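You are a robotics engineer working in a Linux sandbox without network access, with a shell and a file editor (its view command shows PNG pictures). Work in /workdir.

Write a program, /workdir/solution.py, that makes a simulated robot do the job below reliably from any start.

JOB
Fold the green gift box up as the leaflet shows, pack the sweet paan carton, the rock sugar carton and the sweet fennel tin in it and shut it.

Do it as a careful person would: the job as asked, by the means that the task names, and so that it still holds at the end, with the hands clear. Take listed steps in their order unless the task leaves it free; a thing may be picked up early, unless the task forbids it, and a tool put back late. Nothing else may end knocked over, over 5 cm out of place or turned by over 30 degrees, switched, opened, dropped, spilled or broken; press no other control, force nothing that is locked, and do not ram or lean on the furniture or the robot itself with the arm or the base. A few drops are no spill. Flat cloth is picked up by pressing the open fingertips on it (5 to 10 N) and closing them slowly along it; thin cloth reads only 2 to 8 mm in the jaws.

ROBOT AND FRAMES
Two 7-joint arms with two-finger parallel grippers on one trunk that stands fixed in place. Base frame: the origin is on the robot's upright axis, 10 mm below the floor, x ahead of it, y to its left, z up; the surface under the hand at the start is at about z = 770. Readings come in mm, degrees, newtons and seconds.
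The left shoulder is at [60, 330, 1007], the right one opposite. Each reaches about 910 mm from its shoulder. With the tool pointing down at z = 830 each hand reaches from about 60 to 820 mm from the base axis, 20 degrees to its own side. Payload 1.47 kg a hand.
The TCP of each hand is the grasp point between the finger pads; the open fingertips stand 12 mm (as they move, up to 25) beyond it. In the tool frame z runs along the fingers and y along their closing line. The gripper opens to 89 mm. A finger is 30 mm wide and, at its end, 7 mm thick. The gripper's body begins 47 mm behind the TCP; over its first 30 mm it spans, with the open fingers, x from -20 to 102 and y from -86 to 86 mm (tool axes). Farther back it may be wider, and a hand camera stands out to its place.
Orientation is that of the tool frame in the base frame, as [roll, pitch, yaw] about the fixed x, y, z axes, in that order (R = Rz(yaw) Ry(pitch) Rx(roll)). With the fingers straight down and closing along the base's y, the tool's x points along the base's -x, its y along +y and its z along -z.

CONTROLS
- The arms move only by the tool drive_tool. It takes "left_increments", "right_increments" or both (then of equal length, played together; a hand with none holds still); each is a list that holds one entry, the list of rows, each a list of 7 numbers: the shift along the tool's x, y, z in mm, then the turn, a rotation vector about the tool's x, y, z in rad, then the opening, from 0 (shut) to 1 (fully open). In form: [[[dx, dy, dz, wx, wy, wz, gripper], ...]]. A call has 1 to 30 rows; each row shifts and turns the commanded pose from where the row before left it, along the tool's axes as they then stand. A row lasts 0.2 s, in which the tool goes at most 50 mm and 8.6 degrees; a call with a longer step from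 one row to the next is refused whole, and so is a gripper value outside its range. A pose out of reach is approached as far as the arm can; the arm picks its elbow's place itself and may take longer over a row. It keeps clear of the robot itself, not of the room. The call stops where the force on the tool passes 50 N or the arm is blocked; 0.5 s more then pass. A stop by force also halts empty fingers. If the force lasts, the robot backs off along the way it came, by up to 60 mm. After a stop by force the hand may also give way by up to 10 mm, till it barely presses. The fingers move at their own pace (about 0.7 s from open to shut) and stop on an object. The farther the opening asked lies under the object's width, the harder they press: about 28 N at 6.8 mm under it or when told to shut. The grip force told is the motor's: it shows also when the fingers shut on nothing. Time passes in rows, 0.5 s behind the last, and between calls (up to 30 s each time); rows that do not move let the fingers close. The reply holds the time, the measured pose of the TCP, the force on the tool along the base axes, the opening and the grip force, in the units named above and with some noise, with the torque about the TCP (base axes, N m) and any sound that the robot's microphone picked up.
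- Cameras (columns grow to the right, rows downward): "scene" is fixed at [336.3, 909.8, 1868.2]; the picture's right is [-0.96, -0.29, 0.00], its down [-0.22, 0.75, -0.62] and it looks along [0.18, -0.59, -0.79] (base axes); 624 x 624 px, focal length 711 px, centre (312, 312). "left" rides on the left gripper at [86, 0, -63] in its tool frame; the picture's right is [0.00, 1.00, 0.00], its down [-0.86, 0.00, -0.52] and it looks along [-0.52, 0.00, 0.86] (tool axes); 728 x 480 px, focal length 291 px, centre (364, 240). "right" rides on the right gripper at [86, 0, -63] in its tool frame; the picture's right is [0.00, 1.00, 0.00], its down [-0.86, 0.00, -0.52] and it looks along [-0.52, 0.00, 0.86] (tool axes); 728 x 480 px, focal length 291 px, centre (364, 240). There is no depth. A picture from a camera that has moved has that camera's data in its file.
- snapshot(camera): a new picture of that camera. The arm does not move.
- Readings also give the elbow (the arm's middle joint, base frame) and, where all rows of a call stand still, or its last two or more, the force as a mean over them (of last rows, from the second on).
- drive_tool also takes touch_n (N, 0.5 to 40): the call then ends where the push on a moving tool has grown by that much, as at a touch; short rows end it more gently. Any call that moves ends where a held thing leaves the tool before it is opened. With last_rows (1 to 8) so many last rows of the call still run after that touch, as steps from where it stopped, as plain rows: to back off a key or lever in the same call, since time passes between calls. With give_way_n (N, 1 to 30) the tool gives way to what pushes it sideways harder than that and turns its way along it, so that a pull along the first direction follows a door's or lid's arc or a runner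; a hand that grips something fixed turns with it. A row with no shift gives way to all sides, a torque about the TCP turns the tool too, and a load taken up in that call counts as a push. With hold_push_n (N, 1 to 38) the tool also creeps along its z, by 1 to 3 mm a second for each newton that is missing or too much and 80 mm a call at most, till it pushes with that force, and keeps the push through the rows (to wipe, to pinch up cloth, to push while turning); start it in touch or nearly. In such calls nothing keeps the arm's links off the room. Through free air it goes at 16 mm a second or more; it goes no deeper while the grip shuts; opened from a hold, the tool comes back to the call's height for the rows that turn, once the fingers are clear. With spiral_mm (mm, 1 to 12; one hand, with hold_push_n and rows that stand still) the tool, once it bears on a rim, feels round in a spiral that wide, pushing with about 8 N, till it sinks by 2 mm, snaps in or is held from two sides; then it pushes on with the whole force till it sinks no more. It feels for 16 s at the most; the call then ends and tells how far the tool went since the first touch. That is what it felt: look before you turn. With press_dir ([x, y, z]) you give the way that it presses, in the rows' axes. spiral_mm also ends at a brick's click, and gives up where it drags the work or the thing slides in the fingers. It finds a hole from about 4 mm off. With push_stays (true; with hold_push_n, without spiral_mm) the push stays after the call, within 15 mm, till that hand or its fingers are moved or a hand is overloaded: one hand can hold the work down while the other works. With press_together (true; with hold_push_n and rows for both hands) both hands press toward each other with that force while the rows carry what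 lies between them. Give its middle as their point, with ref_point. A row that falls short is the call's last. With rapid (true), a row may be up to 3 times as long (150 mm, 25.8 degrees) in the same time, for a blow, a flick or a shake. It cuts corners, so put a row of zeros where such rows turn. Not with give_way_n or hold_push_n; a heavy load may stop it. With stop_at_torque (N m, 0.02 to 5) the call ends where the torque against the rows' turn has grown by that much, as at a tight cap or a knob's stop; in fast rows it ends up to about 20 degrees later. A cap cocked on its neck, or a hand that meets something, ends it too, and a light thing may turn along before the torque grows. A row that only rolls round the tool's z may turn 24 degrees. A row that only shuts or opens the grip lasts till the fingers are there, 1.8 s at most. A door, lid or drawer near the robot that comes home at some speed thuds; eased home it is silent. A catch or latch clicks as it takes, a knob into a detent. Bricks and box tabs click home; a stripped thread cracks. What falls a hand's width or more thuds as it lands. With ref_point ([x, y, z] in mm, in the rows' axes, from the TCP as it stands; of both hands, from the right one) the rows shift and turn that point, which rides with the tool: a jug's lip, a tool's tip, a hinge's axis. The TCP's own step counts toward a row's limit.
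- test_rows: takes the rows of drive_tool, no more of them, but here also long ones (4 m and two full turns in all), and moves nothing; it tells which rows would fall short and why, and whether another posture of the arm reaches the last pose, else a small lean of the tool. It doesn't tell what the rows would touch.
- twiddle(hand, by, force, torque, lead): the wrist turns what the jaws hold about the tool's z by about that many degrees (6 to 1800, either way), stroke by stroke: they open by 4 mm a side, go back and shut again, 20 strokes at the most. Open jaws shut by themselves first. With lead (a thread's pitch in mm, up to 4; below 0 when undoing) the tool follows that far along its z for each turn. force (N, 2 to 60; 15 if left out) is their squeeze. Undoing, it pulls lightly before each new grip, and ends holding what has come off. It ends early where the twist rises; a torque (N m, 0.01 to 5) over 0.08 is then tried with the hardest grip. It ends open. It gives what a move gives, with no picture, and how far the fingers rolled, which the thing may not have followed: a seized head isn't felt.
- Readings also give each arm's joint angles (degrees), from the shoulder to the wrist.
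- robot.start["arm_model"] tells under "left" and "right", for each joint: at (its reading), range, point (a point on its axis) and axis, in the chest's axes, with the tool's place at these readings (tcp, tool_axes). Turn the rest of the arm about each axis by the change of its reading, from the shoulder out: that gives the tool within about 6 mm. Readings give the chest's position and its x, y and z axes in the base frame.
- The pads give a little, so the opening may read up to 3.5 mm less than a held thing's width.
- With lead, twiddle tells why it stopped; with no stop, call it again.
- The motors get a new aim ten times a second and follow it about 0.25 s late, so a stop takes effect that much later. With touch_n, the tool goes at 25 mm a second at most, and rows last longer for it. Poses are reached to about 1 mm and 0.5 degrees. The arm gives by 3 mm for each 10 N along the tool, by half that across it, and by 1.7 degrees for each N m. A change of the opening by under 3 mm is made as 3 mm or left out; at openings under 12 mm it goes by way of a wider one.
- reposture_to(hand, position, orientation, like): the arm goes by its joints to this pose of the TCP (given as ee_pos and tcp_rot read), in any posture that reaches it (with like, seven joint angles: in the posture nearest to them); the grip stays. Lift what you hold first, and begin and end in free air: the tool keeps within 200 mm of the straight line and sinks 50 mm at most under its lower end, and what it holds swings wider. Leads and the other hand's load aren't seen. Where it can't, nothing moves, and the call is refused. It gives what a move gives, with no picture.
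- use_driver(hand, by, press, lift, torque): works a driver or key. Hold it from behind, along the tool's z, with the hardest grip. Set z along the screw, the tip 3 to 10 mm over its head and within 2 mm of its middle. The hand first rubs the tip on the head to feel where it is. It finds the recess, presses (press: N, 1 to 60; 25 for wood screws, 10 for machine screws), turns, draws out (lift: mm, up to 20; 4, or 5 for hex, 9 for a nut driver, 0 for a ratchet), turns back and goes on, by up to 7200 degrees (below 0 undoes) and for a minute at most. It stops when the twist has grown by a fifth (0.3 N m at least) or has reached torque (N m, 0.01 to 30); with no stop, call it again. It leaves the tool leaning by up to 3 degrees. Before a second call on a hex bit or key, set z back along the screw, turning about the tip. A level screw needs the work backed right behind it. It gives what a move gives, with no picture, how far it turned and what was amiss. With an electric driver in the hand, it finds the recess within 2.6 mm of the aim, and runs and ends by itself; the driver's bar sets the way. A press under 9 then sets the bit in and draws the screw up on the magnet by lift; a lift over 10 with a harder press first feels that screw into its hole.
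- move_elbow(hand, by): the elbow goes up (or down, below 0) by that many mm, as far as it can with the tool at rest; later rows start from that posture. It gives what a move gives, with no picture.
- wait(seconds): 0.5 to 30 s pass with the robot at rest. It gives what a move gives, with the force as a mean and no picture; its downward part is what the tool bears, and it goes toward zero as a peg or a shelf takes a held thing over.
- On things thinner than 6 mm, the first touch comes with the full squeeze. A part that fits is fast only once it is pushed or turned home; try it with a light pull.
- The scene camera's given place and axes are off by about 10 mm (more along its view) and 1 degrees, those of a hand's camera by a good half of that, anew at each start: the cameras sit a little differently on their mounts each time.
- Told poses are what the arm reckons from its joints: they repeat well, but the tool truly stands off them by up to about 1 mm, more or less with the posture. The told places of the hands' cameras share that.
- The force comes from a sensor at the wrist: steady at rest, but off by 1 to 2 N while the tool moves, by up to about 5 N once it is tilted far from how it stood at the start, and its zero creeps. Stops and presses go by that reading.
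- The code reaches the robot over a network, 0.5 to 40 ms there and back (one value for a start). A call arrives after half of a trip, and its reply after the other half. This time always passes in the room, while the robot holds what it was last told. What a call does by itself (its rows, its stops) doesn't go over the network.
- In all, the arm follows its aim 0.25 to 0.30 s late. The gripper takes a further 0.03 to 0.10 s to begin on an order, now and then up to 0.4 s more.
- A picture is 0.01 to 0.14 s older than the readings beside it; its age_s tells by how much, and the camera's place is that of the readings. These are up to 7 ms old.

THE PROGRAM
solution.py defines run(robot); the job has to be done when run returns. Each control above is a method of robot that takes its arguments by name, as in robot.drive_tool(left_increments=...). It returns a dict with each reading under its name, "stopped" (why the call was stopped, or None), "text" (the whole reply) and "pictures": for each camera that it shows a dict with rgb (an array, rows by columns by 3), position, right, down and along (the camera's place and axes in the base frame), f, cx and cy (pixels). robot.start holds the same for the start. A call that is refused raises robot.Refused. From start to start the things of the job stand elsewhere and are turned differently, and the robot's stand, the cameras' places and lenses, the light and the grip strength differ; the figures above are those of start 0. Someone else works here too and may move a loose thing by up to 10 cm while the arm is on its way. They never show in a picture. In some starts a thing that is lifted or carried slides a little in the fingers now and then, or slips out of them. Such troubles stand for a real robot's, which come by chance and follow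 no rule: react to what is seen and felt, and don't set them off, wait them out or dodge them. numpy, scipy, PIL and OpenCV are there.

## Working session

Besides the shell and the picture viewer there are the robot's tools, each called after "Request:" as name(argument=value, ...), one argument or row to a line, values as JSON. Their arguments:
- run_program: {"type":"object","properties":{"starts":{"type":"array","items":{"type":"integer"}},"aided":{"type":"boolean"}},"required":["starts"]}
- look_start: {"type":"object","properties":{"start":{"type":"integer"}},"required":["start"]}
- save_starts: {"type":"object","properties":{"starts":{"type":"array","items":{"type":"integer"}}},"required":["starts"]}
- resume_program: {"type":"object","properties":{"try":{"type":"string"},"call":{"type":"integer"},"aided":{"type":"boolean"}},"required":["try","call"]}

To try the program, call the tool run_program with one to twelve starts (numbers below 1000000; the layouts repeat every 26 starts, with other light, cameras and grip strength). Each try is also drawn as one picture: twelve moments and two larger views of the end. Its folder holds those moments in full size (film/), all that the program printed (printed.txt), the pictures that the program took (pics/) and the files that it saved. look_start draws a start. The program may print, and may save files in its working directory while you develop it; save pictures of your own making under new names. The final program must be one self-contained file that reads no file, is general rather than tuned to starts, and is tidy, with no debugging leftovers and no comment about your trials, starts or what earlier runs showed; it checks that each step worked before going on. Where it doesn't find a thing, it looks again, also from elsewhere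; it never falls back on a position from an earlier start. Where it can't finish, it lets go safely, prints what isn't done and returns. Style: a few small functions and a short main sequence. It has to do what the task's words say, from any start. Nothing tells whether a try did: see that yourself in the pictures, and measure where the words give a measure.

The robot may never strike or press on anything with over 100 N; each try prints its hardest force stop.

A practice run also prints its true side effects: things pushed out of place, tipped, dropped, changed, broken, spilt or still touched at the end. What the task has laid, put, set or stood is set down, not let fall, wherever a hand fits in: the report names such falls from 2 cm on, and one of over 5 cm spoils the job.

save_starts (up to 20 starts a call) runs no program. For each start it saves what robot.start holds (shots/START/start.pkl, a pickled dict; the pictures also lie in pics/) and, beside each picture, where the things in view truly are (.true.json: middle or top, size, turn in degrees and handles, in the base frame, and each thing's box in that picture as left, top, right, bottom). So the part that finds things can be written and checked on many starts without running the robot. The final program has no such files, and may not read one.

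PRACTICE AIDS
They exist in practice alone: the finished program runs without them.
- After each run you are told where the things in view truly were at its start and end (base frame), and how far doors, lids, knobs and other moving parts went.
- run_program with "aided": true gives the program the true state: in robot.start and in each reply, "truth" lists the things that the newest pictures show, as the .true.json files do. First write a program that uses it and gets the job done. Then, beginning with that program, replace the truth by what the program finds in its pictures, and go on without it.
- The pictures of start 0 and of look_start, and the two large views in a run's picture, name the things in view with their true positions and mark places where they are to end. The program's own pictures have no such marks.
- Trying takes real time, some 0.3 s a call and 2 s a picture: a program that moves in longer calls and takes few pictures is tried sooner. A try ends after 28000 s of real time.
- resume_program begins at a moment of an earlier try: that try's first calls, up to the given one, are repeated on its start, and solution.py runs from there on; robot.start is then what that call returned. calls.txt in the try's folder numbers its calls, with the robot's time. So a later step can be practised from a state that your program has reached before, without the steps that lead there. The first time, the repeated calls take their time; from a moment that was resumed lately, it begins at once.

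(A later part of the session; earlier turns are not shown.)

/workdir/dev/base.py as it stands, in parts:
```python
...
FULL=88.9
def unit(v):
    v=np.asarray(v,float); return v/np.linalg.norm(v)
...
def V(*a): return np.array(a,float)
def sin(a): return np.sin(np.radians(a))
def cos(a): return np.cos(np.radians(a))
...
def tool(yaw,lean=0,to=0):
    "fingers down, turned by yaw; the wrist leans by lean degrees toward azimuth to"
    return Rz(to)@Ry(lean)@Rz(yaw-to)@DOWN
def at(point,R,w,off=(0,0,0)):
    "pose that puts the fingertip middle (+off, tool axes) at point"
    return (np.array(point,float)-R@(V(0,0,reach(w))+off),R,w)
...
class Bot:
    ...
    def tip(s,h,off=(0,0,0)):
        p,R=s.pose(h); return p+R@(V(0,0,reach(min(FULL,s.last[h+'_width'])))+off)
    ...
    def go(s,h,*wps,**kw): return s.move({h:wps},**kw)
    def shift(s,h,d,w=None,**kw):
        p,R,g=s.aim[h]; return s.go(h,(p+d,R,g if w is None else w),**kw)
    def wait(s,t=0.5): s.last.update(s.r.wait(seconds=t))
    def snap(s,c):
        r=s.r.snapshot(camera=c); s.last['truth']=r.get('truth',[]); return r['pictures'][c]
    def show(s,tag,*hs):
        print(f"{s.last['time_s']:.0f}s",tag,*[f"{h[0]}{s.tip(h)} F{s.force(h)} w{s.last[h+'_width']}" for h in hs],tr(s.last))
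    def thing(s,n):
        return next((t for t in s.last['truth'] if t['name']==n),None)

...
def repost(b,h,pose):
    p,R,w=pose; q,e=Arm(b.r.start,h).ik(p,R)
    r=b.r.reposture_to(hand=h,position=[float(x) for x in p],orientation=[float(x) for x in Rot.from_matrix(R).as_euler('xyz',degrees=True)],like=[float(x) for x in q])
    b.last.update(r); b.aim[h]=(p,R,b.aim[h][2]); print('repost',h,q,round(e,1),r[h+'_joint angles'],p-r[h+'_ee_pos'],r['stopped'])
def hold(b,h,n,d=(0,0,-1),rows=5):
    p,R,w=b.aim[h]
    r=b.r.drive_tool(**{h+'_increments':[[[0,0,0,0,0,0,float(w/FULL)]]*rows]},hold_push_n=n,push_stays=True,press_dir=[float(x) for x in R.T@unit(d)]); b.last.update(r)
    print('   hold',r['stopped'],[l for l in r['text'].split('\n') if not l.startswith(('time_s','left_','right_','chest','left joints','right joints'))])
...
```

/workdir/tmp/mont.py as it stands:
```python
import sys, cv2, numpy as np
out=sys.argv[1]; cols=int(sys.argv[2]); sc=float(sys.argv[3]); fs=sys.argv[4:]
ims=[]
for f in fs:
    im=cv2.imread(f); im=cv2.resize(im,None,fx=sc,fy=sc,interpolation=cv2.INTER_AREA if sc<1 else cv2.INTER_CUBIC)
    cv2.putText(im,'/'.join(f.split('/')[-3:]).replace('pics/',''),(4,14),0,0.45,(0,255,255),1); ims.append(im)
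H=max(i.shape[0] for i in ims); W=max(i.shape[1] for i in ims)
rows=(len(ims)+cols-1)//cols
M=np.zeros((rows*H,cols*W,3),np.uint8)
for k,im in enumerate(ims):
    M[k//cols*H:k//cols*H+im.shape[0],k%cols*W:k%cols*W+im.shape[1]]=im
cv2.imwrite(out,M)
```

```bash
cd /workdir; head -20 runs/013_start9/printed.txt; ls runs/013_start9/pics runs/013_start9/film; python3 tmp/mont.py tmp/m.jpg 2 1 $(ls runs/013_start9/pics/*.png | tail -4)
```

```text
repost left [ 22.6   1.   -0.  132.9  -1.   44.3 -68.8] 0.0 [34.3, 1.0, -11.8, 133.0, -0.4, 44.1, -69.1] [0.  0.1 0.4] None
6s down l[468.2 162.4 758.8] F[-2.5  0.6 13.3] w87.6 [563, 159, 759] y-2 t0
      aim-pos [-1.5  0.8 -6.9] w 85.1 gf 7.2
7s close l[471.3 161.7 759.4] F[-7.1  0.3 15.7] w76.8 [563, 159, 759] y-2 t0
      aim-pos [ 0.3  1.4 -8. ] w 75.1 gf 10.0
9s 10 l[474.1 161.4 761.5] F[-3.   0.4  9.8] w76.8 [566, 159, 759] y-2 t0 Lside:6
      aim-pos [-1.8  1.6 -5.5] w 74.7 gf 8.0
   !! ['stopped in row 5 (left hand): the held thing left the tool; the commanded pose is now the measured one']
11s 20 l[476.8 161.5 765.4] F[-0.4  0.7  2. ] w73.7 [566, 159, 759] y-2 t0
      aim-pos [0. 0. 0.] w 73.8 gf 0.1
13s 35 l[477.  162.1 767.2] F[1.  0.  3.1] w72.8 [560, 159, 759] y-2 t0
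      aim-pos [-1.3  0.7 -1.6] w 71.3 gf 1.1
16s 55 l[481.2 162.8 771.2] F[-0.5 -0.2  2.9] w66.4 [558, 160, 759] y-2 t0
      aim-pos [-0.1 -0.   0.3] w 65.9 gf 0.1
19s rest l[467.  162.6 758.4] F[-1.9  0.3 11.1] w86.9 [555, 159, 759] y-2 t0
      aim-pos [-0.3  0.6 -3.3] w 85.0 gf 5.5
22s 25 l[472.5 161.8 759.4] F[-5.6  0.5 14.5] w72.4 [559, 159, 759] y-3 t0
      aim-pos [ 1.1  1.1 -5.1] w 70.9 gf 7.1
24s 45 l[477.  162.1 762.4] F[ 0.4 -1.1  2.9] w68.0 [558, 159, 759] y-3 t0
      aim-pos [ 0.3  0.7 -0.8] w 66.2 gf 0.8
runs/013_start9/film:
00_0s.png
01_6s.png
02_19s.png
03_26s.png
04_32s.png
05_32s.png
06_44s.png
07_50s.png
08_58s.png
09_63s.png
10_87s.png
11_91s.png

runs/013_start9/pics:
000_left.json
000_left.png
000_right.json
000_right.png
000_scene.json
000_scene.png
021_left.json
021_left.png
022_scene.json
022_scene.png
046_left.json
046_left.png
047_scene.json
047_scene.png
```

View /workdir/tmp/m.jpg

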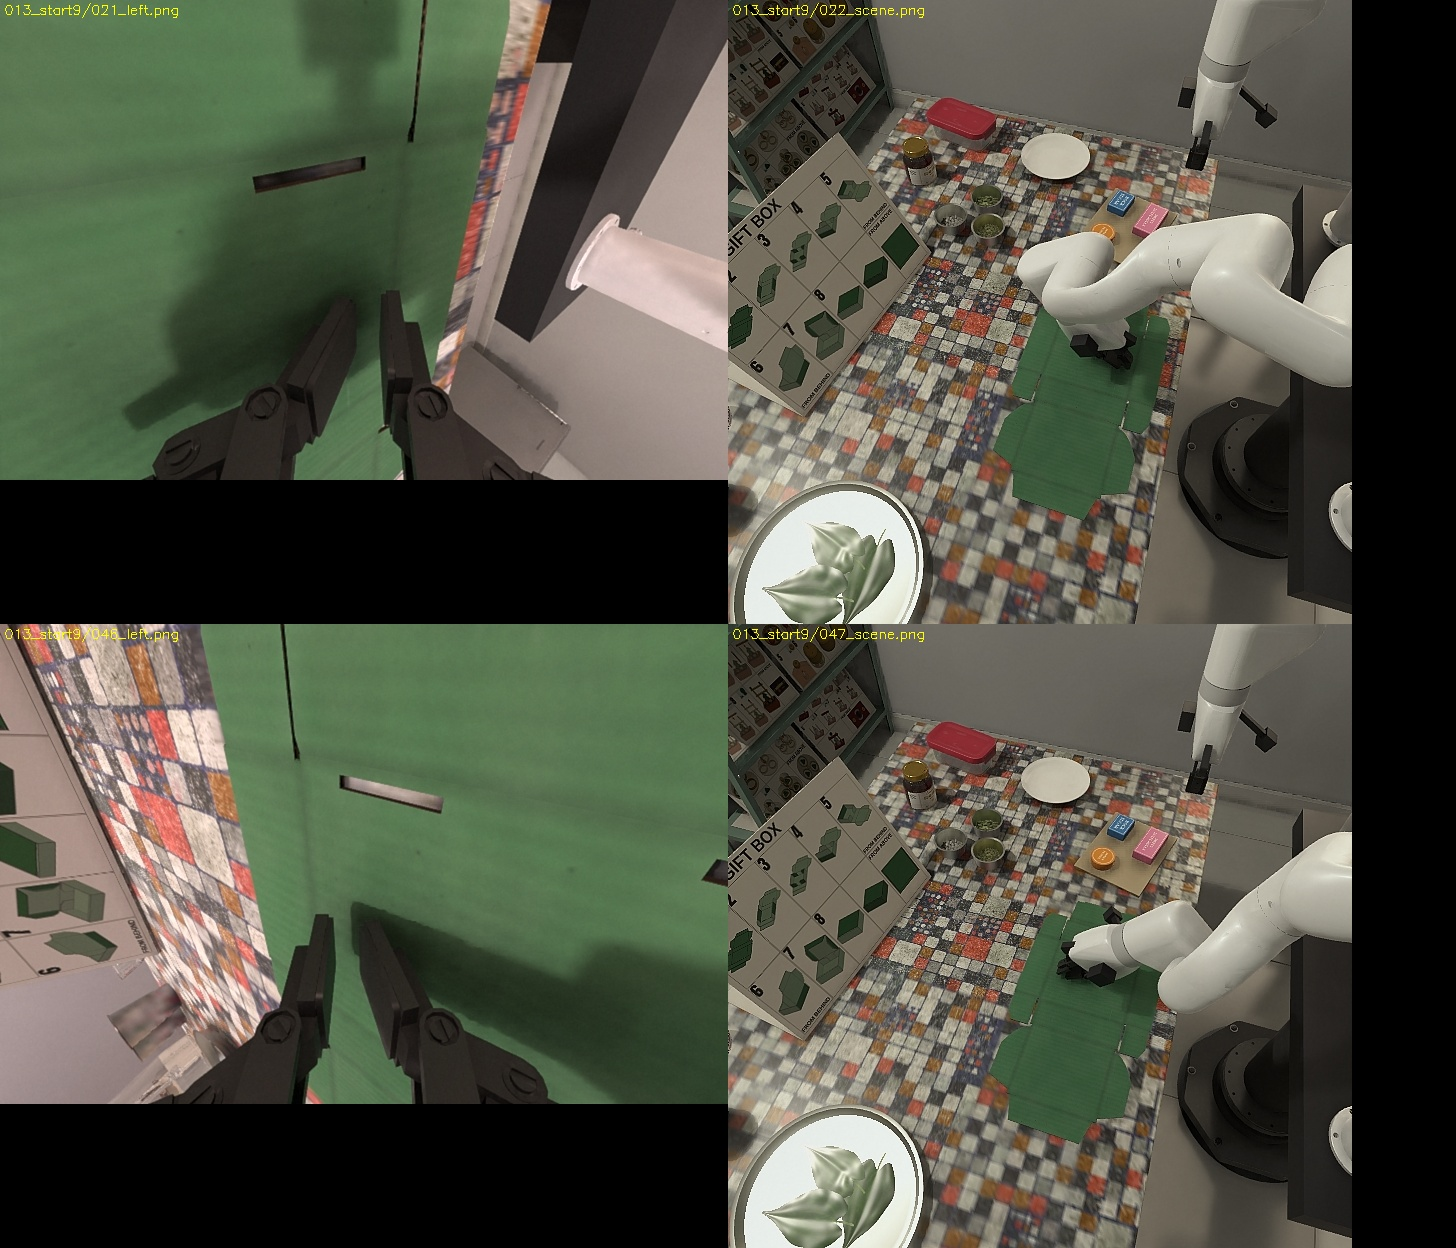

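```bash
cd /workdir
python3 - <<'E'
s=open('/workdir/dev/base.py').read()
s=s[:s.index('def hold(')]
s+='''
TH=5.7
UP=V(0,0,1)
def dirn(az): return V(cos(az),sin(az),0)
SHO={L:V(60,330,0),Rr:V(60,-330,0)}
def hold(b,h,n,rows=6):
    p,R,w=b.aim[h]; back=R.T@unit((SHO[h]-p)*V(1,1,0))*n*0.16/3
    r=b.r.drive_tool(**{h+'_increments':[[[*map(float,back),0,0,0,float(w/FULL)]]*3+[[0,0,0,0,0,0,float(w/FULL)]]*3]},hold_push_n=n,push_stays=True,press_dir=[float(x) for x in R.T@-UP]); b.last.update(r)
def unhold(b,h,up=30):
    b.aim[h]=(*b.pose(h),b.aim[h][2]); b.shift(h,up*UP,step=10); print('   unhold off',b.aim[h][0]-b.pose(h)[0]); b.aim[h]=(*b.pose(h),b.aim[h][2])
def pin(b,h,P,R,n=25):
    b.go(h,at(P+90*UP,R,0),at(P+14*UP,R,0)); b.shift(h,-25*UP,step=2,touch_n=2.5); t0=b.tip(h); hold(b,h,n); b.show(f'pin {t0}',h)
def boxframe(b,z):
    t=b.thing('green gift box'); return V(*t['centre'][:2],z),t['yaw']
def pusher(H,az,cam):
    "shut fingers, outer face toward the hinge; returns pose(n,z,lean) of leading corner"
    yaw=az+90 if dirn(az-90)@dirn(cam)>0 else az-90
    def pose(n,z,lean):
        R=tool(yaw,lean,az); return at(H+n*dirn(az)+z*UP,R,0,V(0,-TH*np.sign(R[:,1]@dirn(az)),0))
    return pose
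def under(th,r): return r*cos(th)+1.5*sin(th),1.5+r*sin(th)-1.5*cos(th)
def fold(b,h,H,az,length,top,cam=0,pre=6):
    pp=pusher(H,az,cam)
    b.go(h,pp(length+5,60,0),pp(length+5,8,0)); b.go(h,pp(length+5,-0.5,0),step=3); b.show('down',h)
    b.go(h,pp(length-pre,-0.5,0),step=2); b.show('edge',h)
    for T in (15,30,50):
        b.go(h,*[pp(*under(th,length-pre),th*0.4) for th in np.linspace(T-12,T,4)],step=4); b.show(f'lift{T}',h)
    b.go(h,pp(*under(35,length+3),20),pp(*under(7,length+4),20),step=6); b.show('rest',h)
    r=length-11
    b.go(h,*[pp(*under(th,r),min(30,20+th/6)) for th in np.linspace(9,90,14)],step=6); b.show('90',h)
    b.go(h,*[pp(*under(th,r),30) for th in np.linspace(95,top,9)],step=6); b.show('top',h)
    return pp
def ear(b,h,H,az,s,cam=0,gap=20):
    "H: middle of the side's hinge; s=+-1 along dirn(az+90)"
    yaw=az+90 if dirn(az-90)@dirn(cam)>0 else az-90
    R=tool(yaw,10,az); t=s*dirn(az+90)
    def pp(along,inner,w,z=22):
        return at(H+(68.2+along)*t+(inner+w/2)*dirn(az)+z*UP,R,w)
    b.go(h,pp(60,38,0,70),pp(60,38,0)); b.show('ear0',h)
    b.go(h,pp(57,0,0),pp(48,-20,0),pp(32,-34,0),step=5); b.show('ear1',h)
    b.go(h,pp(24,-36,58),step=8); b.show('ear2',h)
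    b.go(h,pp(5,-34,58),pp(-12,-24,40),step=5); b.show('ear3',h)
    b.go(h,pp(-25,7-gap,gap),step=5); b.show('ear4',h)
    b.go(h,pp(-12,-24,40),pp(5,-34,58),pp(28,-34,58),step=8); b.go(h,pp(28,-34,58,75)); b.show('ear5',h)
'''
open('/workdir/dev/base.py','w').write(s)
E
cat > dev/t9.py <<'E'
def run(robot):
    b=Bot(robot); Z=763.7
    C,yaw=boxframe(b,Z)
    repost(b,L,at(C+V(0,140,150),tool(180),0)); repost(b,Rr,at(C+V(0,-200,150),tool(180),0))
    b.go(L,at(C+V(0,40,15),tool(180),0)); b.shift(L,-25*UP,step=2,touch_n=2.5); Z=b.tip(L)[2]-3; print('Z',Z)
    b.go(L,at(C+V(0,140,100),tool(180),0))
    for work,other,side in ((L,Rr,180),(Rr,L,0)):
        C,yaw=boxframe(b,Z); az=yaw+side
        pin(b,other,C-10*dirn(az),tool(yaw-90,15,az+180))
        C,yaw=boxframe(b,Z); H=C+81.5*dirn(az)
        pp=fold(b,work,H,az,49,135)
        if side==0: b.wait(20)
        b.go(work,*[pp(*under(th,38),30) for th in np.linspace(125,45,6)],pp(50,70,10),step=12); b.show('free',work,other)
        C,yaw=boxframe(b,Z); H=C+81.5*dirn(az)
        ear(b,work,H,az,1,gap=20); ear(b,work,H,az,-1,gap=14)
        b.snap('scene')
        b.go(work,at(C+190*dirn(az)+100*UP,tool(180),0))
        unhold(b,other); b.go(other,at(C-10*dirn(az)+90*UP,tool(180,15,az+180),0),at(C-170*dirn(az)+100*UP,tool(180),0))
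    b.snap('scene'); b.show('end')
E
cat dev/base.py dev/t9.py > solution.py
```

```text
(no output)
```

Request:
run_program(
  starts=[22],
  aided=true,
)

```text
start 22: the program ran to its end; ended at 154 s after 69 calls; force stops 0; side effects: none; picture: runs/014_start22/film.png
truly, at the start (base frame, mm): green gift box middle [582.0, 174.0, 765.0], turned -94.0 degrees; sweet paan carton middle [621.0, -170.0, 782.0], turned -107.0 degrees; green gift box inside top [584.0, 173.0, 767.0], turned -94.0 degrees; rock sugar carton middle [547.0, -132.0, 782.0], turned -107.0 degrees; sweet fennel tin middle [525.0, -238.0, 782.0], turned -107.0 degrees; green gift box inner wall middle [431.0, 184.0, 765.0], turned to 0.0 degrees (shut 90.0, open 0.0); green gift box wall top middle [458.0, 182.0, 765.0], turned to -0.0 degrees (shut 90.0, open 0.0); green gift box front wall middle [486.0, 180.0, 765.0], turned to -0.0 degrees (shut 90.0, open 0.0); sweets board middle [573.0, -192.0, 768.0], turned -107.0 degrees; green gift box left front ear middle [492.0, 286.0, 765.0], turned to -0.0 degrees (shut 90.0, open 0.0); green gift box right front ear middle [478.0, 74.0, 765.0], turned to -0.0 degrees (shut 90.0, open 0.0); green gift box left side middle [589.0, 279.0, 765.0], turned to -0.0 degrees (shut 90.0, open 0.0); green gift box right side middle [575.0, 68.0, 765.0], turned to -0.0 degrees (shut 90.0, open 0.0); green gift box back wall middle [678.0, 167.0, 765.0], turned to -0.0 degrees (shut 90.0, open 0.0); green gift box left back ear middle [685.0, 273.0, 765.0], turned to 0.0 degrees (shut 90.0, open 0.0); green gift box right back ear middle [670.0, 61.0, 765.0], turned to 0.0 degrees (shut 90.0, open 0.0)
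truly, at the end (base frame, mm): green gift box middle [579.0, 172.0, 765.0], turned -94.0 degrees; sweet paan carton middle [621.0, -170.0, 782.0], turned -107.0 degrees; green gift box inside top [581.0, 172.0, 767.0], turned -94.0 degrees; rock sugar carton middle [547.0, -132.0, 782.0], turned -107.0 degrees; sweet fennel tin middle [525.0, -238.0, 782.0], turned -107.0 degrees; green gift box left side middle [586.0, 278.0, 765.0], turned to 0.0 degrees (shut 90.0, open 0.0); green gift box right side middle [573.0, 66.0, 765.0], turned to 0.0 degrees (shut 90.0, open 0.0); green gift box left back ear middle [682.0, 272.0, 765.0], turned to 0.0 degrees (shut 90.0, open 0.0); green gift box left front ear middle [489.0, 284.0, 765.0], turned to 0.0 degrees (shut 90.0, open 0.0); green gift box right back ear middle [668.0, 61.0, 765.0], turned to 0.0 degrees (shut 90.0, open 0.0); green gift box right front ear middle [475.0, 73.0, 765.0], turned to 0.0 degrees (shut 90.0, open 0.0); sweets board middle [573.0, -192.0, 768.0], turned -107.0 degrees; green gift box back wall middle [675.0, 166.0, 765.0], turned to -0.0 degrees (shut 90.0, open 0.0); green gift box front wall middle [483.0, 179.0, 765.0], turned to 0.0 degrees (shut 90.0, open 0.0); green gift box left lid wing middle [775.0, 255.0, 765.0], turned to 0.0 degrees (shut 90.0, open 0.0); green gift box wall top middle [455.0, 180.0, 765.0], turned to -0.0 degrees (shut 90.0, open 0.0)
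truly, parts that move: green gift box inner wall turns from 90 (shut) to 0 (open) degrees: 0 at the start, 0 to 0 on the way, -0 at the end; green gift box wall top turns from 90 (shut) to 0 (open) degrees: -0 at the start, -0 to -0 on the way, -0 at the end; green gift box front wall turns from 90 (shut) to 0 (open) degrees: -0 at the start, -0 to -0 on the way, 0 at the end; green gift box left front ear turns from 90 (shut) to 0 (open) degrees: -0 at the start, -0 to -0 on the way, 0 at the end; green gift box right front ear turns from 90 (shut) to 0 (open) degrees: -0 at the start, -0 to -0 on the way, 0 at the end; green gift box left side turns from 90 (shut) to 0 (open) degrees: -0 at the start, -0 to 11.6 on the way, 0 at the end; green gift box right side turns from 90 (shut) to 0 (open) degrees: -0 at the start, -0 to -0 on the way, 0 at the end; green gift box back wall turns from 90 (shut) to 0 (open) degrees: -0 at the start, -0 to -0 on the way, -0 at the end
3  0.6] w57.7 [584, 175, 765] y-94 t0
56s ear0 l[720.5 285.3 786.5] F[0.1 0.  0.3] w0.0 [584, 175, 765] y-94 t0
60s ear1 l[686.8 214.4 787.5] F[0.  0.1 0.6] w0.0 [584, 175, 765] y-94 t0
61s ear2 l[681.3 243.  786.9] F[0.  0.1 0.5] w58.0 [584, 175, 765] y-94 t0
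64s ear3 l[645.4 247.6 787.3] F[ 0.3 -0.1  0.3] w40.0 [584, 175, 765] y-94 t0
65s ear4 l[633.  253.2 786.9] F[ 0.2 -0.1  0.4] w14.0 [584, 175, 765] y-94 t0
68s ear5 l[685.9 244.5 840.2] F[0.2 0.1 0.5] w58.0 [584, 175, 765] y-94 t0
   unhold off [ 4.8  3.7 22.1]
79s pin [582.4 181.2 769.1] l[582.4 181.1 767.9] F[-5.2  2.2 24.5] w0.0 [581, 172, 765] y-94 t0
82s down r[571.   31.1 765.1] F[ 0.1  0.2 -0.2] w0.0 [581, 172, 765] y-94 t0
84s edge r[572.5  40.7 766.5] F[-0.1 -1.7  3.1] w0.0 [581, 172, 765] y-94 t0
85s lift15 r[571.9  43.1 776.8] F[ 0.2  0.5 -0.4] w0.0 [581, 172, 765] y-94 t0
87s lift30 r[572.5  46.6 785.6] F[-0.2 -0.1 -0.6] w0.0 [581, 172, 765] y-94 t0
88s lift50 r[572.9  55.9 797.4] F[ 0.1  0.  -0.4] w0.0 [581, 172, 765] y-94 t0
91s rest r[571.9  31.7 770.3] F[0.2 0.  0. ] w0.0 [581, 172, 765] y-94 t0
94s 90 r[574.9  83.  801.6] F[ 0.   0.1 -0.6] w0.0 [581, 172, 765] y-94 t0
98s top r[577.5 110.5 790.7] F[ 0.5  0.3 -0.6] w0.0 [581, 172, 765] y-94 t0
121s free r[571.5  34.3 834.1] F[ 0.1  0.1 -0.6] w0.0 l[583.2 181.  767.8] F[-4.3  0.9 24.8] w0.0 [582, 172, 765] y-94 t0
123s ear0 r[701.7  43.2 787.8] F[0.2 0.3 0.2] w0.0 [582, 172, 765] y-94 t0
   !! ['right hand out of reach, approached as far as the arm can: row 5 (row 5: the arm is stretched; short by 6.0 mm and 0.0 degrees)']
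124s ear1 r[699.7  60.3 787.1] F[ 0.2  0.3 -0.6] w0.0 [582, 172, 765] y-94 t0
126s ear2 r[666.8  92.  786.8] F[ 0.1  0.  -0.5] w57.7 [582, 172, 765] y-94 t0
128s ear3 r[631.5  91.4 786.8] F[ 0.   0.2 -0.5] w39.5 [582, 172, 765] y-94 t0
130s ear4 r[618.1  91.6 786.5] F[ 0.2  0.4 -0.5] w19.9 [582, 172, 765] y-94 t0
133s ear5 r[671.1  89.8 839.7] F[-0.3  0.1 -0.6] w57.7 [582, 172, 765] y-94 t0
136s ear0 r[444.8  63.2 786.2] F[-0.1  0.  -0.2] w0.0 [582, 172, 765] y-94 t0
140s ear1 r[478.5 133.4 786.3] F[ 0.   0.6 -0.3] w0.0 [582, 172, 765] y-94 t0
142s ear2 r[483.7 105.6 786.3] F[-0.1  0.3 -0.3] w58.0 [582, 172, 765] y-94 t0
144s ear3 r[520.  100.1 787.1] F[-0.3  0.5 -0.2] w40.0 [582, 172, 765] y-94 t0
145s ear4 r[532.8  95.6 787.3] F[ 0.   0.  -0.4] w13.7 [582, 172, 765] y-94 t0
148s ear5 r[478.8 104.5 839.6] F[ 0.   0.1 -0.7] w58.5 [582, 172, 765] y-94 t0
   unhold off [ 5.1 -0.3 16. ]
154s end [579, 172, 765] y-94 t0
```

```bash
cd /workdir && cat dev/base.py && cat dev/t9.py && ls . dev tmp runs
```

```text
import numpy as np, cv2, pickle
from scipy.spatial.transform import Rotation as Rot
np.set_printoptions(precision=1, suppress=True, linewidth=200)
L,Rr='left','right'
FULL=88.9
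def unit(v):
    v=np.asarray(v,float); return v/np.linalg.norm(v)
def Rz(a): return Rot.from_euler('z',a,degrees=True).as_matrix()
def Ry(a): return Rot.from_euler('y',a,degrees=True).as_matrix()
def Rx(a): return Rot.from_euler('x',a,degrees=True).as_matrix()
def V(*a): return np.array(a,float)
def sin(a): return np.sin(np.radians(a))
def cos(a): return np.cos(np.radians(a))
DOWN=np.diag([-1.,1,-1])
def reach(w): return np.sqrt(55**2-(w/2-9)**2)-29.9
def tool(yaw,lean=0,to=0):
    "fingers down, turned by yaw; the wrist leans by lean degrees toward azimuth to"
    return Rz(to)@Ry(lean)@Rz(yaw-to)@DOWN
def at(point,R,w,off=(0,0,0)):
    "pose that puts the fingertip middle (+off, tool axes) at point"
    return (np.array(point,float)-R@(V(0,0,reach(w))+off),R,w)
def tr(r,pat=''):
    out=[]
    for t in r.get('truth',[]):
        if 'gift box' in t['name']:
            n=t['name'].replace('green gift box','').strip() or 'BOX'
            n=n.replace('left ','L').replace('right ','R').replace('front ','F').replace('back ','B').replace('lid w','w').replace('lid f','f')
            if 'now' in t:
                if abs(t['now'])>0.5: out.append(f"{n}:{t['now']:.0f}")
            elif 'centre' in t: out.insert(0,f"{[int(x) for x in t['centre']]} y{t['yaw']:.0f} t{t.get('tilt')}")
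    return ' '.join(out)
class Bot:
    def __init__(s, robot):
        s.r=robot; s.last=dict(robot.start)
        s.aim={h:(*s.pose(h),min(FULL,s.last[h+'_width'])) for h in (L,Rr)}
    def pose(s,h):
        return np.array(s.last[h+'_ee_pos'],float), Rot.from_euler('xyz',s.last[h+'_tcp_rot'],degrees=True).as_matrix()
    def tip(s,h,off=(0,0,0)):
        p,R=s.pose(h); return p+R@(V(0,0,reach(min(FULL,s.last[h+'_width'])))+off)
    def force(s,h): return np.array(s.last[h+'_ft_force'])
    def path(s,h,wps,step,turn):
        p,R,g=s.aim[h]; out=[]
        for (q,Q,w) in wps:
            rv=Rot.from_matrix(R.T@Q).as_rotvec()
            n=int(max(1,np.ceil(np.linalg.norm(q-p)/step-1e-6),np.ceil(np.degrees(np.linalg.norm(rv))/turn-1e-6)))
            out+=[(p+(q-p)*k/n,R@Rot.from_rotvec(rv*k/n).as_matrix(),g+(w-g)*k/n) for k in range(1,n+1)]
            p,R,g=q,Q,w
        return out
    def move(s,wps,step=40,turn=8,**kw):
        paths={h:s.path(h,w,step,turn) for h,w in wps.items()}
        n=max(map(len,paths.values()))
        for h in paths: paths[h]+=[paths[h][-1]]*(n-len(paths[h]))
        for i in range(0,n,30):
            part={h:[s.aim[h]]+paths[h][i:i+30] for h in paths}
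            rows={h+'_increments':[[[*map(float,a[1].T@(b[0]-a[0])),*map(float,Rot.from_matrix(a[1].T@b[1]).as_rotvec()),float(np.clip(b[2]/FULL,0,1))] for a,b in zip(P,P[1:])]] for h,P in part.items()}
            r=s.r.drive_tool(**rows,**kw); s.last.update(r)
            for h,P in part.items(): s.aim[h]=P[-1]
            extra=[l for l in r['text'].split('\n') if not l.startswith(('time_s','left_','right_','chest','left joints','right joints')) and 'changed by as much' not in l]
            if extra: print('   !!',extra)
            if r['stopped'] or 'out of reach' in r['text']:
                for h,P in part.items():
                    p,R=s.pose(h); best=None
                    for a,c in zip(P,P[1:]):
                        d=c[0]-a[0]; t=np.clip((p-a[0])@d/max(d@d,1e-9),0,1); q=a[0]+t*d
                        Q=a[1]@Rot.from_rotvec(t*Rot.from_matrix(a[1].T@c[1]).as_rotvec()).as_matrix()
                        e=np.linalg.norm(q-p)+np.degrees(Rot.from_matrix(Q.T@R).magnitude())
                        if best is None or e<best[0]: best=(e,q,Q,c[2])
                    s.aim[h]=best[1:] if best[0]<3 else (p,R,best[3])
                return False
        return True
    def go(s,h,*wps,**kw): return s.move({h:wps},**kw)
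    def shift(s,h,d,w=None,**kw):
        p,R,g=s.aim[h]; return s.go(h,(p+d,R,g if w is None else w),**kw)
    def wait(s,t=0.5): s.last.update(s.r.wait(seconds=t))
    def snap(s,c):
        r=s.r.snapshot(camera=c); s.last['truth']=r.get('truth',[]); return r['pictures'][c]
    def show(s,tag,*hs):
        print(f"{s.last['time_s']:.0f}s",tag,*[f"{h[0]}{s.tip(h)} F{s.force(h)} w{s.last[h+'_width']}" for h in hs],tr(s.last))
    def thing(s,n):
        return next((t for t in s.last['truth'] if t['name']==n),None)

def rodr(a,t):
    K=np.array([[0,-a[2],a[1]],[a[2],0,-a[0]],[-a[1],a[0],0]]); return np.eye(3)+np.sin(t)*K+(1-np.cos(t))*K@K
class Arm:
    def __init__(s,start,h):
        m=start['arm_model'][h]; o=np.array(start['chest position'])
        s.q0=np.array(m['at']); s.lim=np.array(m['range']); s.pt=np.array(m['point'])+o; s.ax=np.array([unit(a) for a in m['axis']])
        s.tcp=np.array(m['tcp'])+o; s.R0=Rot.from_euler('xyz',start[h+'_tcp_rot'],degrees=True).as_matrix(); s.sg=1 if h==Rr else -1
    def fk(s,q):
        R=np.eye(3); t=np.zeros(3); pts=[]; axs=[]
        for a,p,d in zip(s.ax,s.pt,np.radians(q-s.q0)):
            pts.append(R@p+t); axs.append(R@a); Q=rodr(a,d); t=t+R@(p-Q@p); R=R@Q
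        return R@s.tcp+t,R@s.R0,np.array(pts),np.array(axs)
    def ik(s,p,R,q=None):
        if q is None:
            w=p-247*R[:,2]-s.pt[0]; az=np.degrees(np.arctan2(w[1],w[0])); yaw=np.degrees(np.arctan2(-R[0,1]-R[1,0],R[1,1]-R[0,0]))
            q=V(s.sg*az,20,0,100,0,50,(s.sg*(az-yaw))%360-180)
        q=np.array(q,float)
        for i in range(60):
            t,Q,pts,axs=s.fk(q)
            e=np.r_[(p-t)/300,Rot.from_matrix(R@Q.T).as_rotvec()]
            J=np.vstack([np.cross(axs,t-pts).T/300,axs.T]); Ji=J.T@np.linalg.inv(J@J.T+1e-3*np.eye(6))
            null=(np.eye(7)-Ji@J)@V(0,0,-np.radians(q[2]),0,0,0,0)*(i<30)
            d=np.degrees(Ji@e+null); q+=d*min(1,15/max(1e-9,abs(d).max()))
            if abs(d).max()<0.02: break
        return q,np.linalg.norm(e)*300
def repost(b,h,pose):
    p,R,w=pose; q,e=Arm(b.r.start,h).ik(p,R)
    r=b.r.reposture_to(hand=h,position=[float(x) for x in p],orientation=[float(x) for x in Rot.from_matrix(R).as_euler('xyz',degrees=True)],like=[float(x) for x in q])
    b.last.update(r); b.aim[h]=(p,R,b.aim[h][2]); print('repost',h,q,round(e,1),r[h+'_joint angles'],p-r[h+'_ee_pos'],r['stopped'])

TH=5.7
UP=V(0,0,1)
def dirn(az): return V(cos(az),sin(az),0)
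SHO={L:V(60,330,0),Rr:V(60,-330,0)}
def hold(b,h,n,rows=6):
    p,R,w=b.aim[h]; back=R.T@unit((SHO[h]-p)*V(1,1,0))*n*0.16/3
    r=b.r.drive_tool(**{h+'_increments':[[[*map(float,back),0,0,0,float(w/FULL)]]*3+[[0,0,0,0,0,0,float(w/FULL)]]*3]},hold_push_n=n,push_stays=True,press_dir=[float(x) for x in R.T@-UP]); b.last.update(r)
def unhold(b,h,up=30):
    b.aim[h]=(*b.pose(h),b.aim[h][2]); b.shift(h,up*UP,step=10); print('   unhold off',b.aim[h][0]-b.pose(h)[0]); b.aim[h]=(*b.pose(h),b.aim[h][2])
def pin(b,h,P,R,n=25):
    b.go(h,at(P+90*UP,R,0),at(P+14*UP,R,0)); b.shift(h,-25*UP,step=2,touch_n=2.5); t0=b.tip(h); hold(b,h,n); b.show(f'pin {t0}',h)
def boxframe(b,z):
    t=b.thing('green gift box'); return V(*t['centre'][:2],z),t['yaw']
def pusher(H,az,cam):
    "shut fingers, outer face toward the hinge; returns pose(n,z,lean) of leading corner"
    yaw=az+90 if dirn(az-90)@dirn(cam)>0 else az-90
    def pose(n,z,lean):
        R=tool(yaw,lean,az); return at(H+n*dirn(az)+z*UP,R,0,V(0,-TH*np.sign(R[:,1]@dirn(az)),0))
    return pose
def under(th,r): return r*cos(th)+1.5*sin(th),1.5+r*sin(th)-1.5*cos(th)
def fold(b,h,H,az,length,top,cam=0,pre=6):
    pp=pusher(H,az,cam)
    b.go(h,pp(length+5,60,0),pp(length+5,8,0)); b.go(h,pp(length+5,-0.5,0),step=3); b.show('down',h)
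    b.go(h,pp(length-pre,-0.5,0),step=2); b.show('edge',h)
    for T in (15,30,50):
        b.go(h,*[pp(*under(th,length-pre),th*0.4) for th in np.linspace(T-12,T,4)],step=4); b.show(f'lift{T}',h)
    b.go(h,pp(*under(35,length+3),20),pp(*under(7,length+4),20),step=6); b.show('rest',h)
    r=length-11
    b.go(h,*[pp(*under(th,r),min(30,20+th/6)) for th in np.linspace(9,90,14)],step=6); b.show('90',h)
    b.go(h,*[pp(*under(th,r),30) for th in np.linspace(95,top,9)],step=6); b.show('top',h)
    return pp
def ear(b,h,H,az,s,cam=0,gap=20):
    "H: middle of the side's hinge; s=+-1 along dirn(az+90)"
    yaw=az+90 if dirn(az-90)@dirn(cam)>0 else az-90
    R=tool(yaw,10,az); t=s*dirn(az+90)
    def pp(along,inner,w,z=22):
        return at(H+(68.2+along)*t+(inner+w/2)*dirn(az)+z*UP,R,w)
    b.go(h,pp(60,38,0,70),pp(60,38,0)); b.show('ear0',h)
    b.go(h,pp(57,0,0),pp(48,-20,0),pp(32,-34,0),step=5); b.show('ear1',h)
    b.go(h,pp(24,-36,58),step=8); b.show('ear2',h)
    b.go(h,pp(5,-34,58),pp(-12,-24,40),step=5); b.show('ear3',h)
    b.go(h,pp(-25,7-gap,gap),step=5); b.show('ear4',h)
    b.go(h,pp(-12,-24,40),pp(5,-34,58),pp(28,-34,58),step=8); b.go(h,pp(28,-34,58,75)); b.show('ear5',h)
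def run(robot):
    b=Bot(robot); Z=763.7
    C,yaw=boxframe(b,Z)
    repost(b,L,at(C+V(0,140,150),tool(180),0)); repost(b,Rr,at(C+V(0,-200,150),tool(180),0))
    b.go(L,at(C+V(0,40,15),tool(180),0)); b.shift(L,-25*UP,step=2,touch_n=2.5); Z=b.tip(L)[2]-3; print('Z',Z)
    b.go(L,at(C+V(0,140,100),tool(180),0))
    for work,other,side in ((L,Rr,180),(Rr,L,0)):
        C,yaw=boxframe(b,Z); az=yaw+side
        pin(b,other,C-10*dirn(az),tool(yaw-90,15,az+180))
        C,yaw=boxframe(b,Z); H=C+81.5*dirn(az)
        pp=fold(b,work,H,az,49,135)
        if side==0: b.wait(20)
        b.go(work,*[pp(*under(th,38),30) for th in np.linspace(125,45,6)],pp(50,70,10),step=12); b.show('free',work,other)
        C,yaw=boxframe(b,Z); H=C+81.5*dirn(az)
        ear(b,work,H,az,1,gap=20); ear(b,work,H,az,-1,gap=14)
        b.snap('scene')
        b.go(work,at(C+190*dirn(az)+100*UP,tool(180),0))
        unhold(b,other); b.go(other,at(C-10*dirn(az)+90*UP,tool(180,15,az+180),0),at(C-170*dirn(az)+100*UP,tool(180),0))
    b.snap('scene'); b.show('end')
.:
dev
pics
runs
shots
solution.py
start0
tmp

dev:
base.py
t1.py
t2.py
t3.py
t4.py
t5.py
t6.py
t7.py
t8.py
t9.py

runs:
003_start0
004_start0
005_start9
006_start9
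007_start9
008_start9
009_start9
010_start9
011_start9
012_start9
013_start9
014_start22

tmp:
k.py
m.jpg
m2.jpg
m3.jpg
mont.py
parts.py
rect.py
top.py
```

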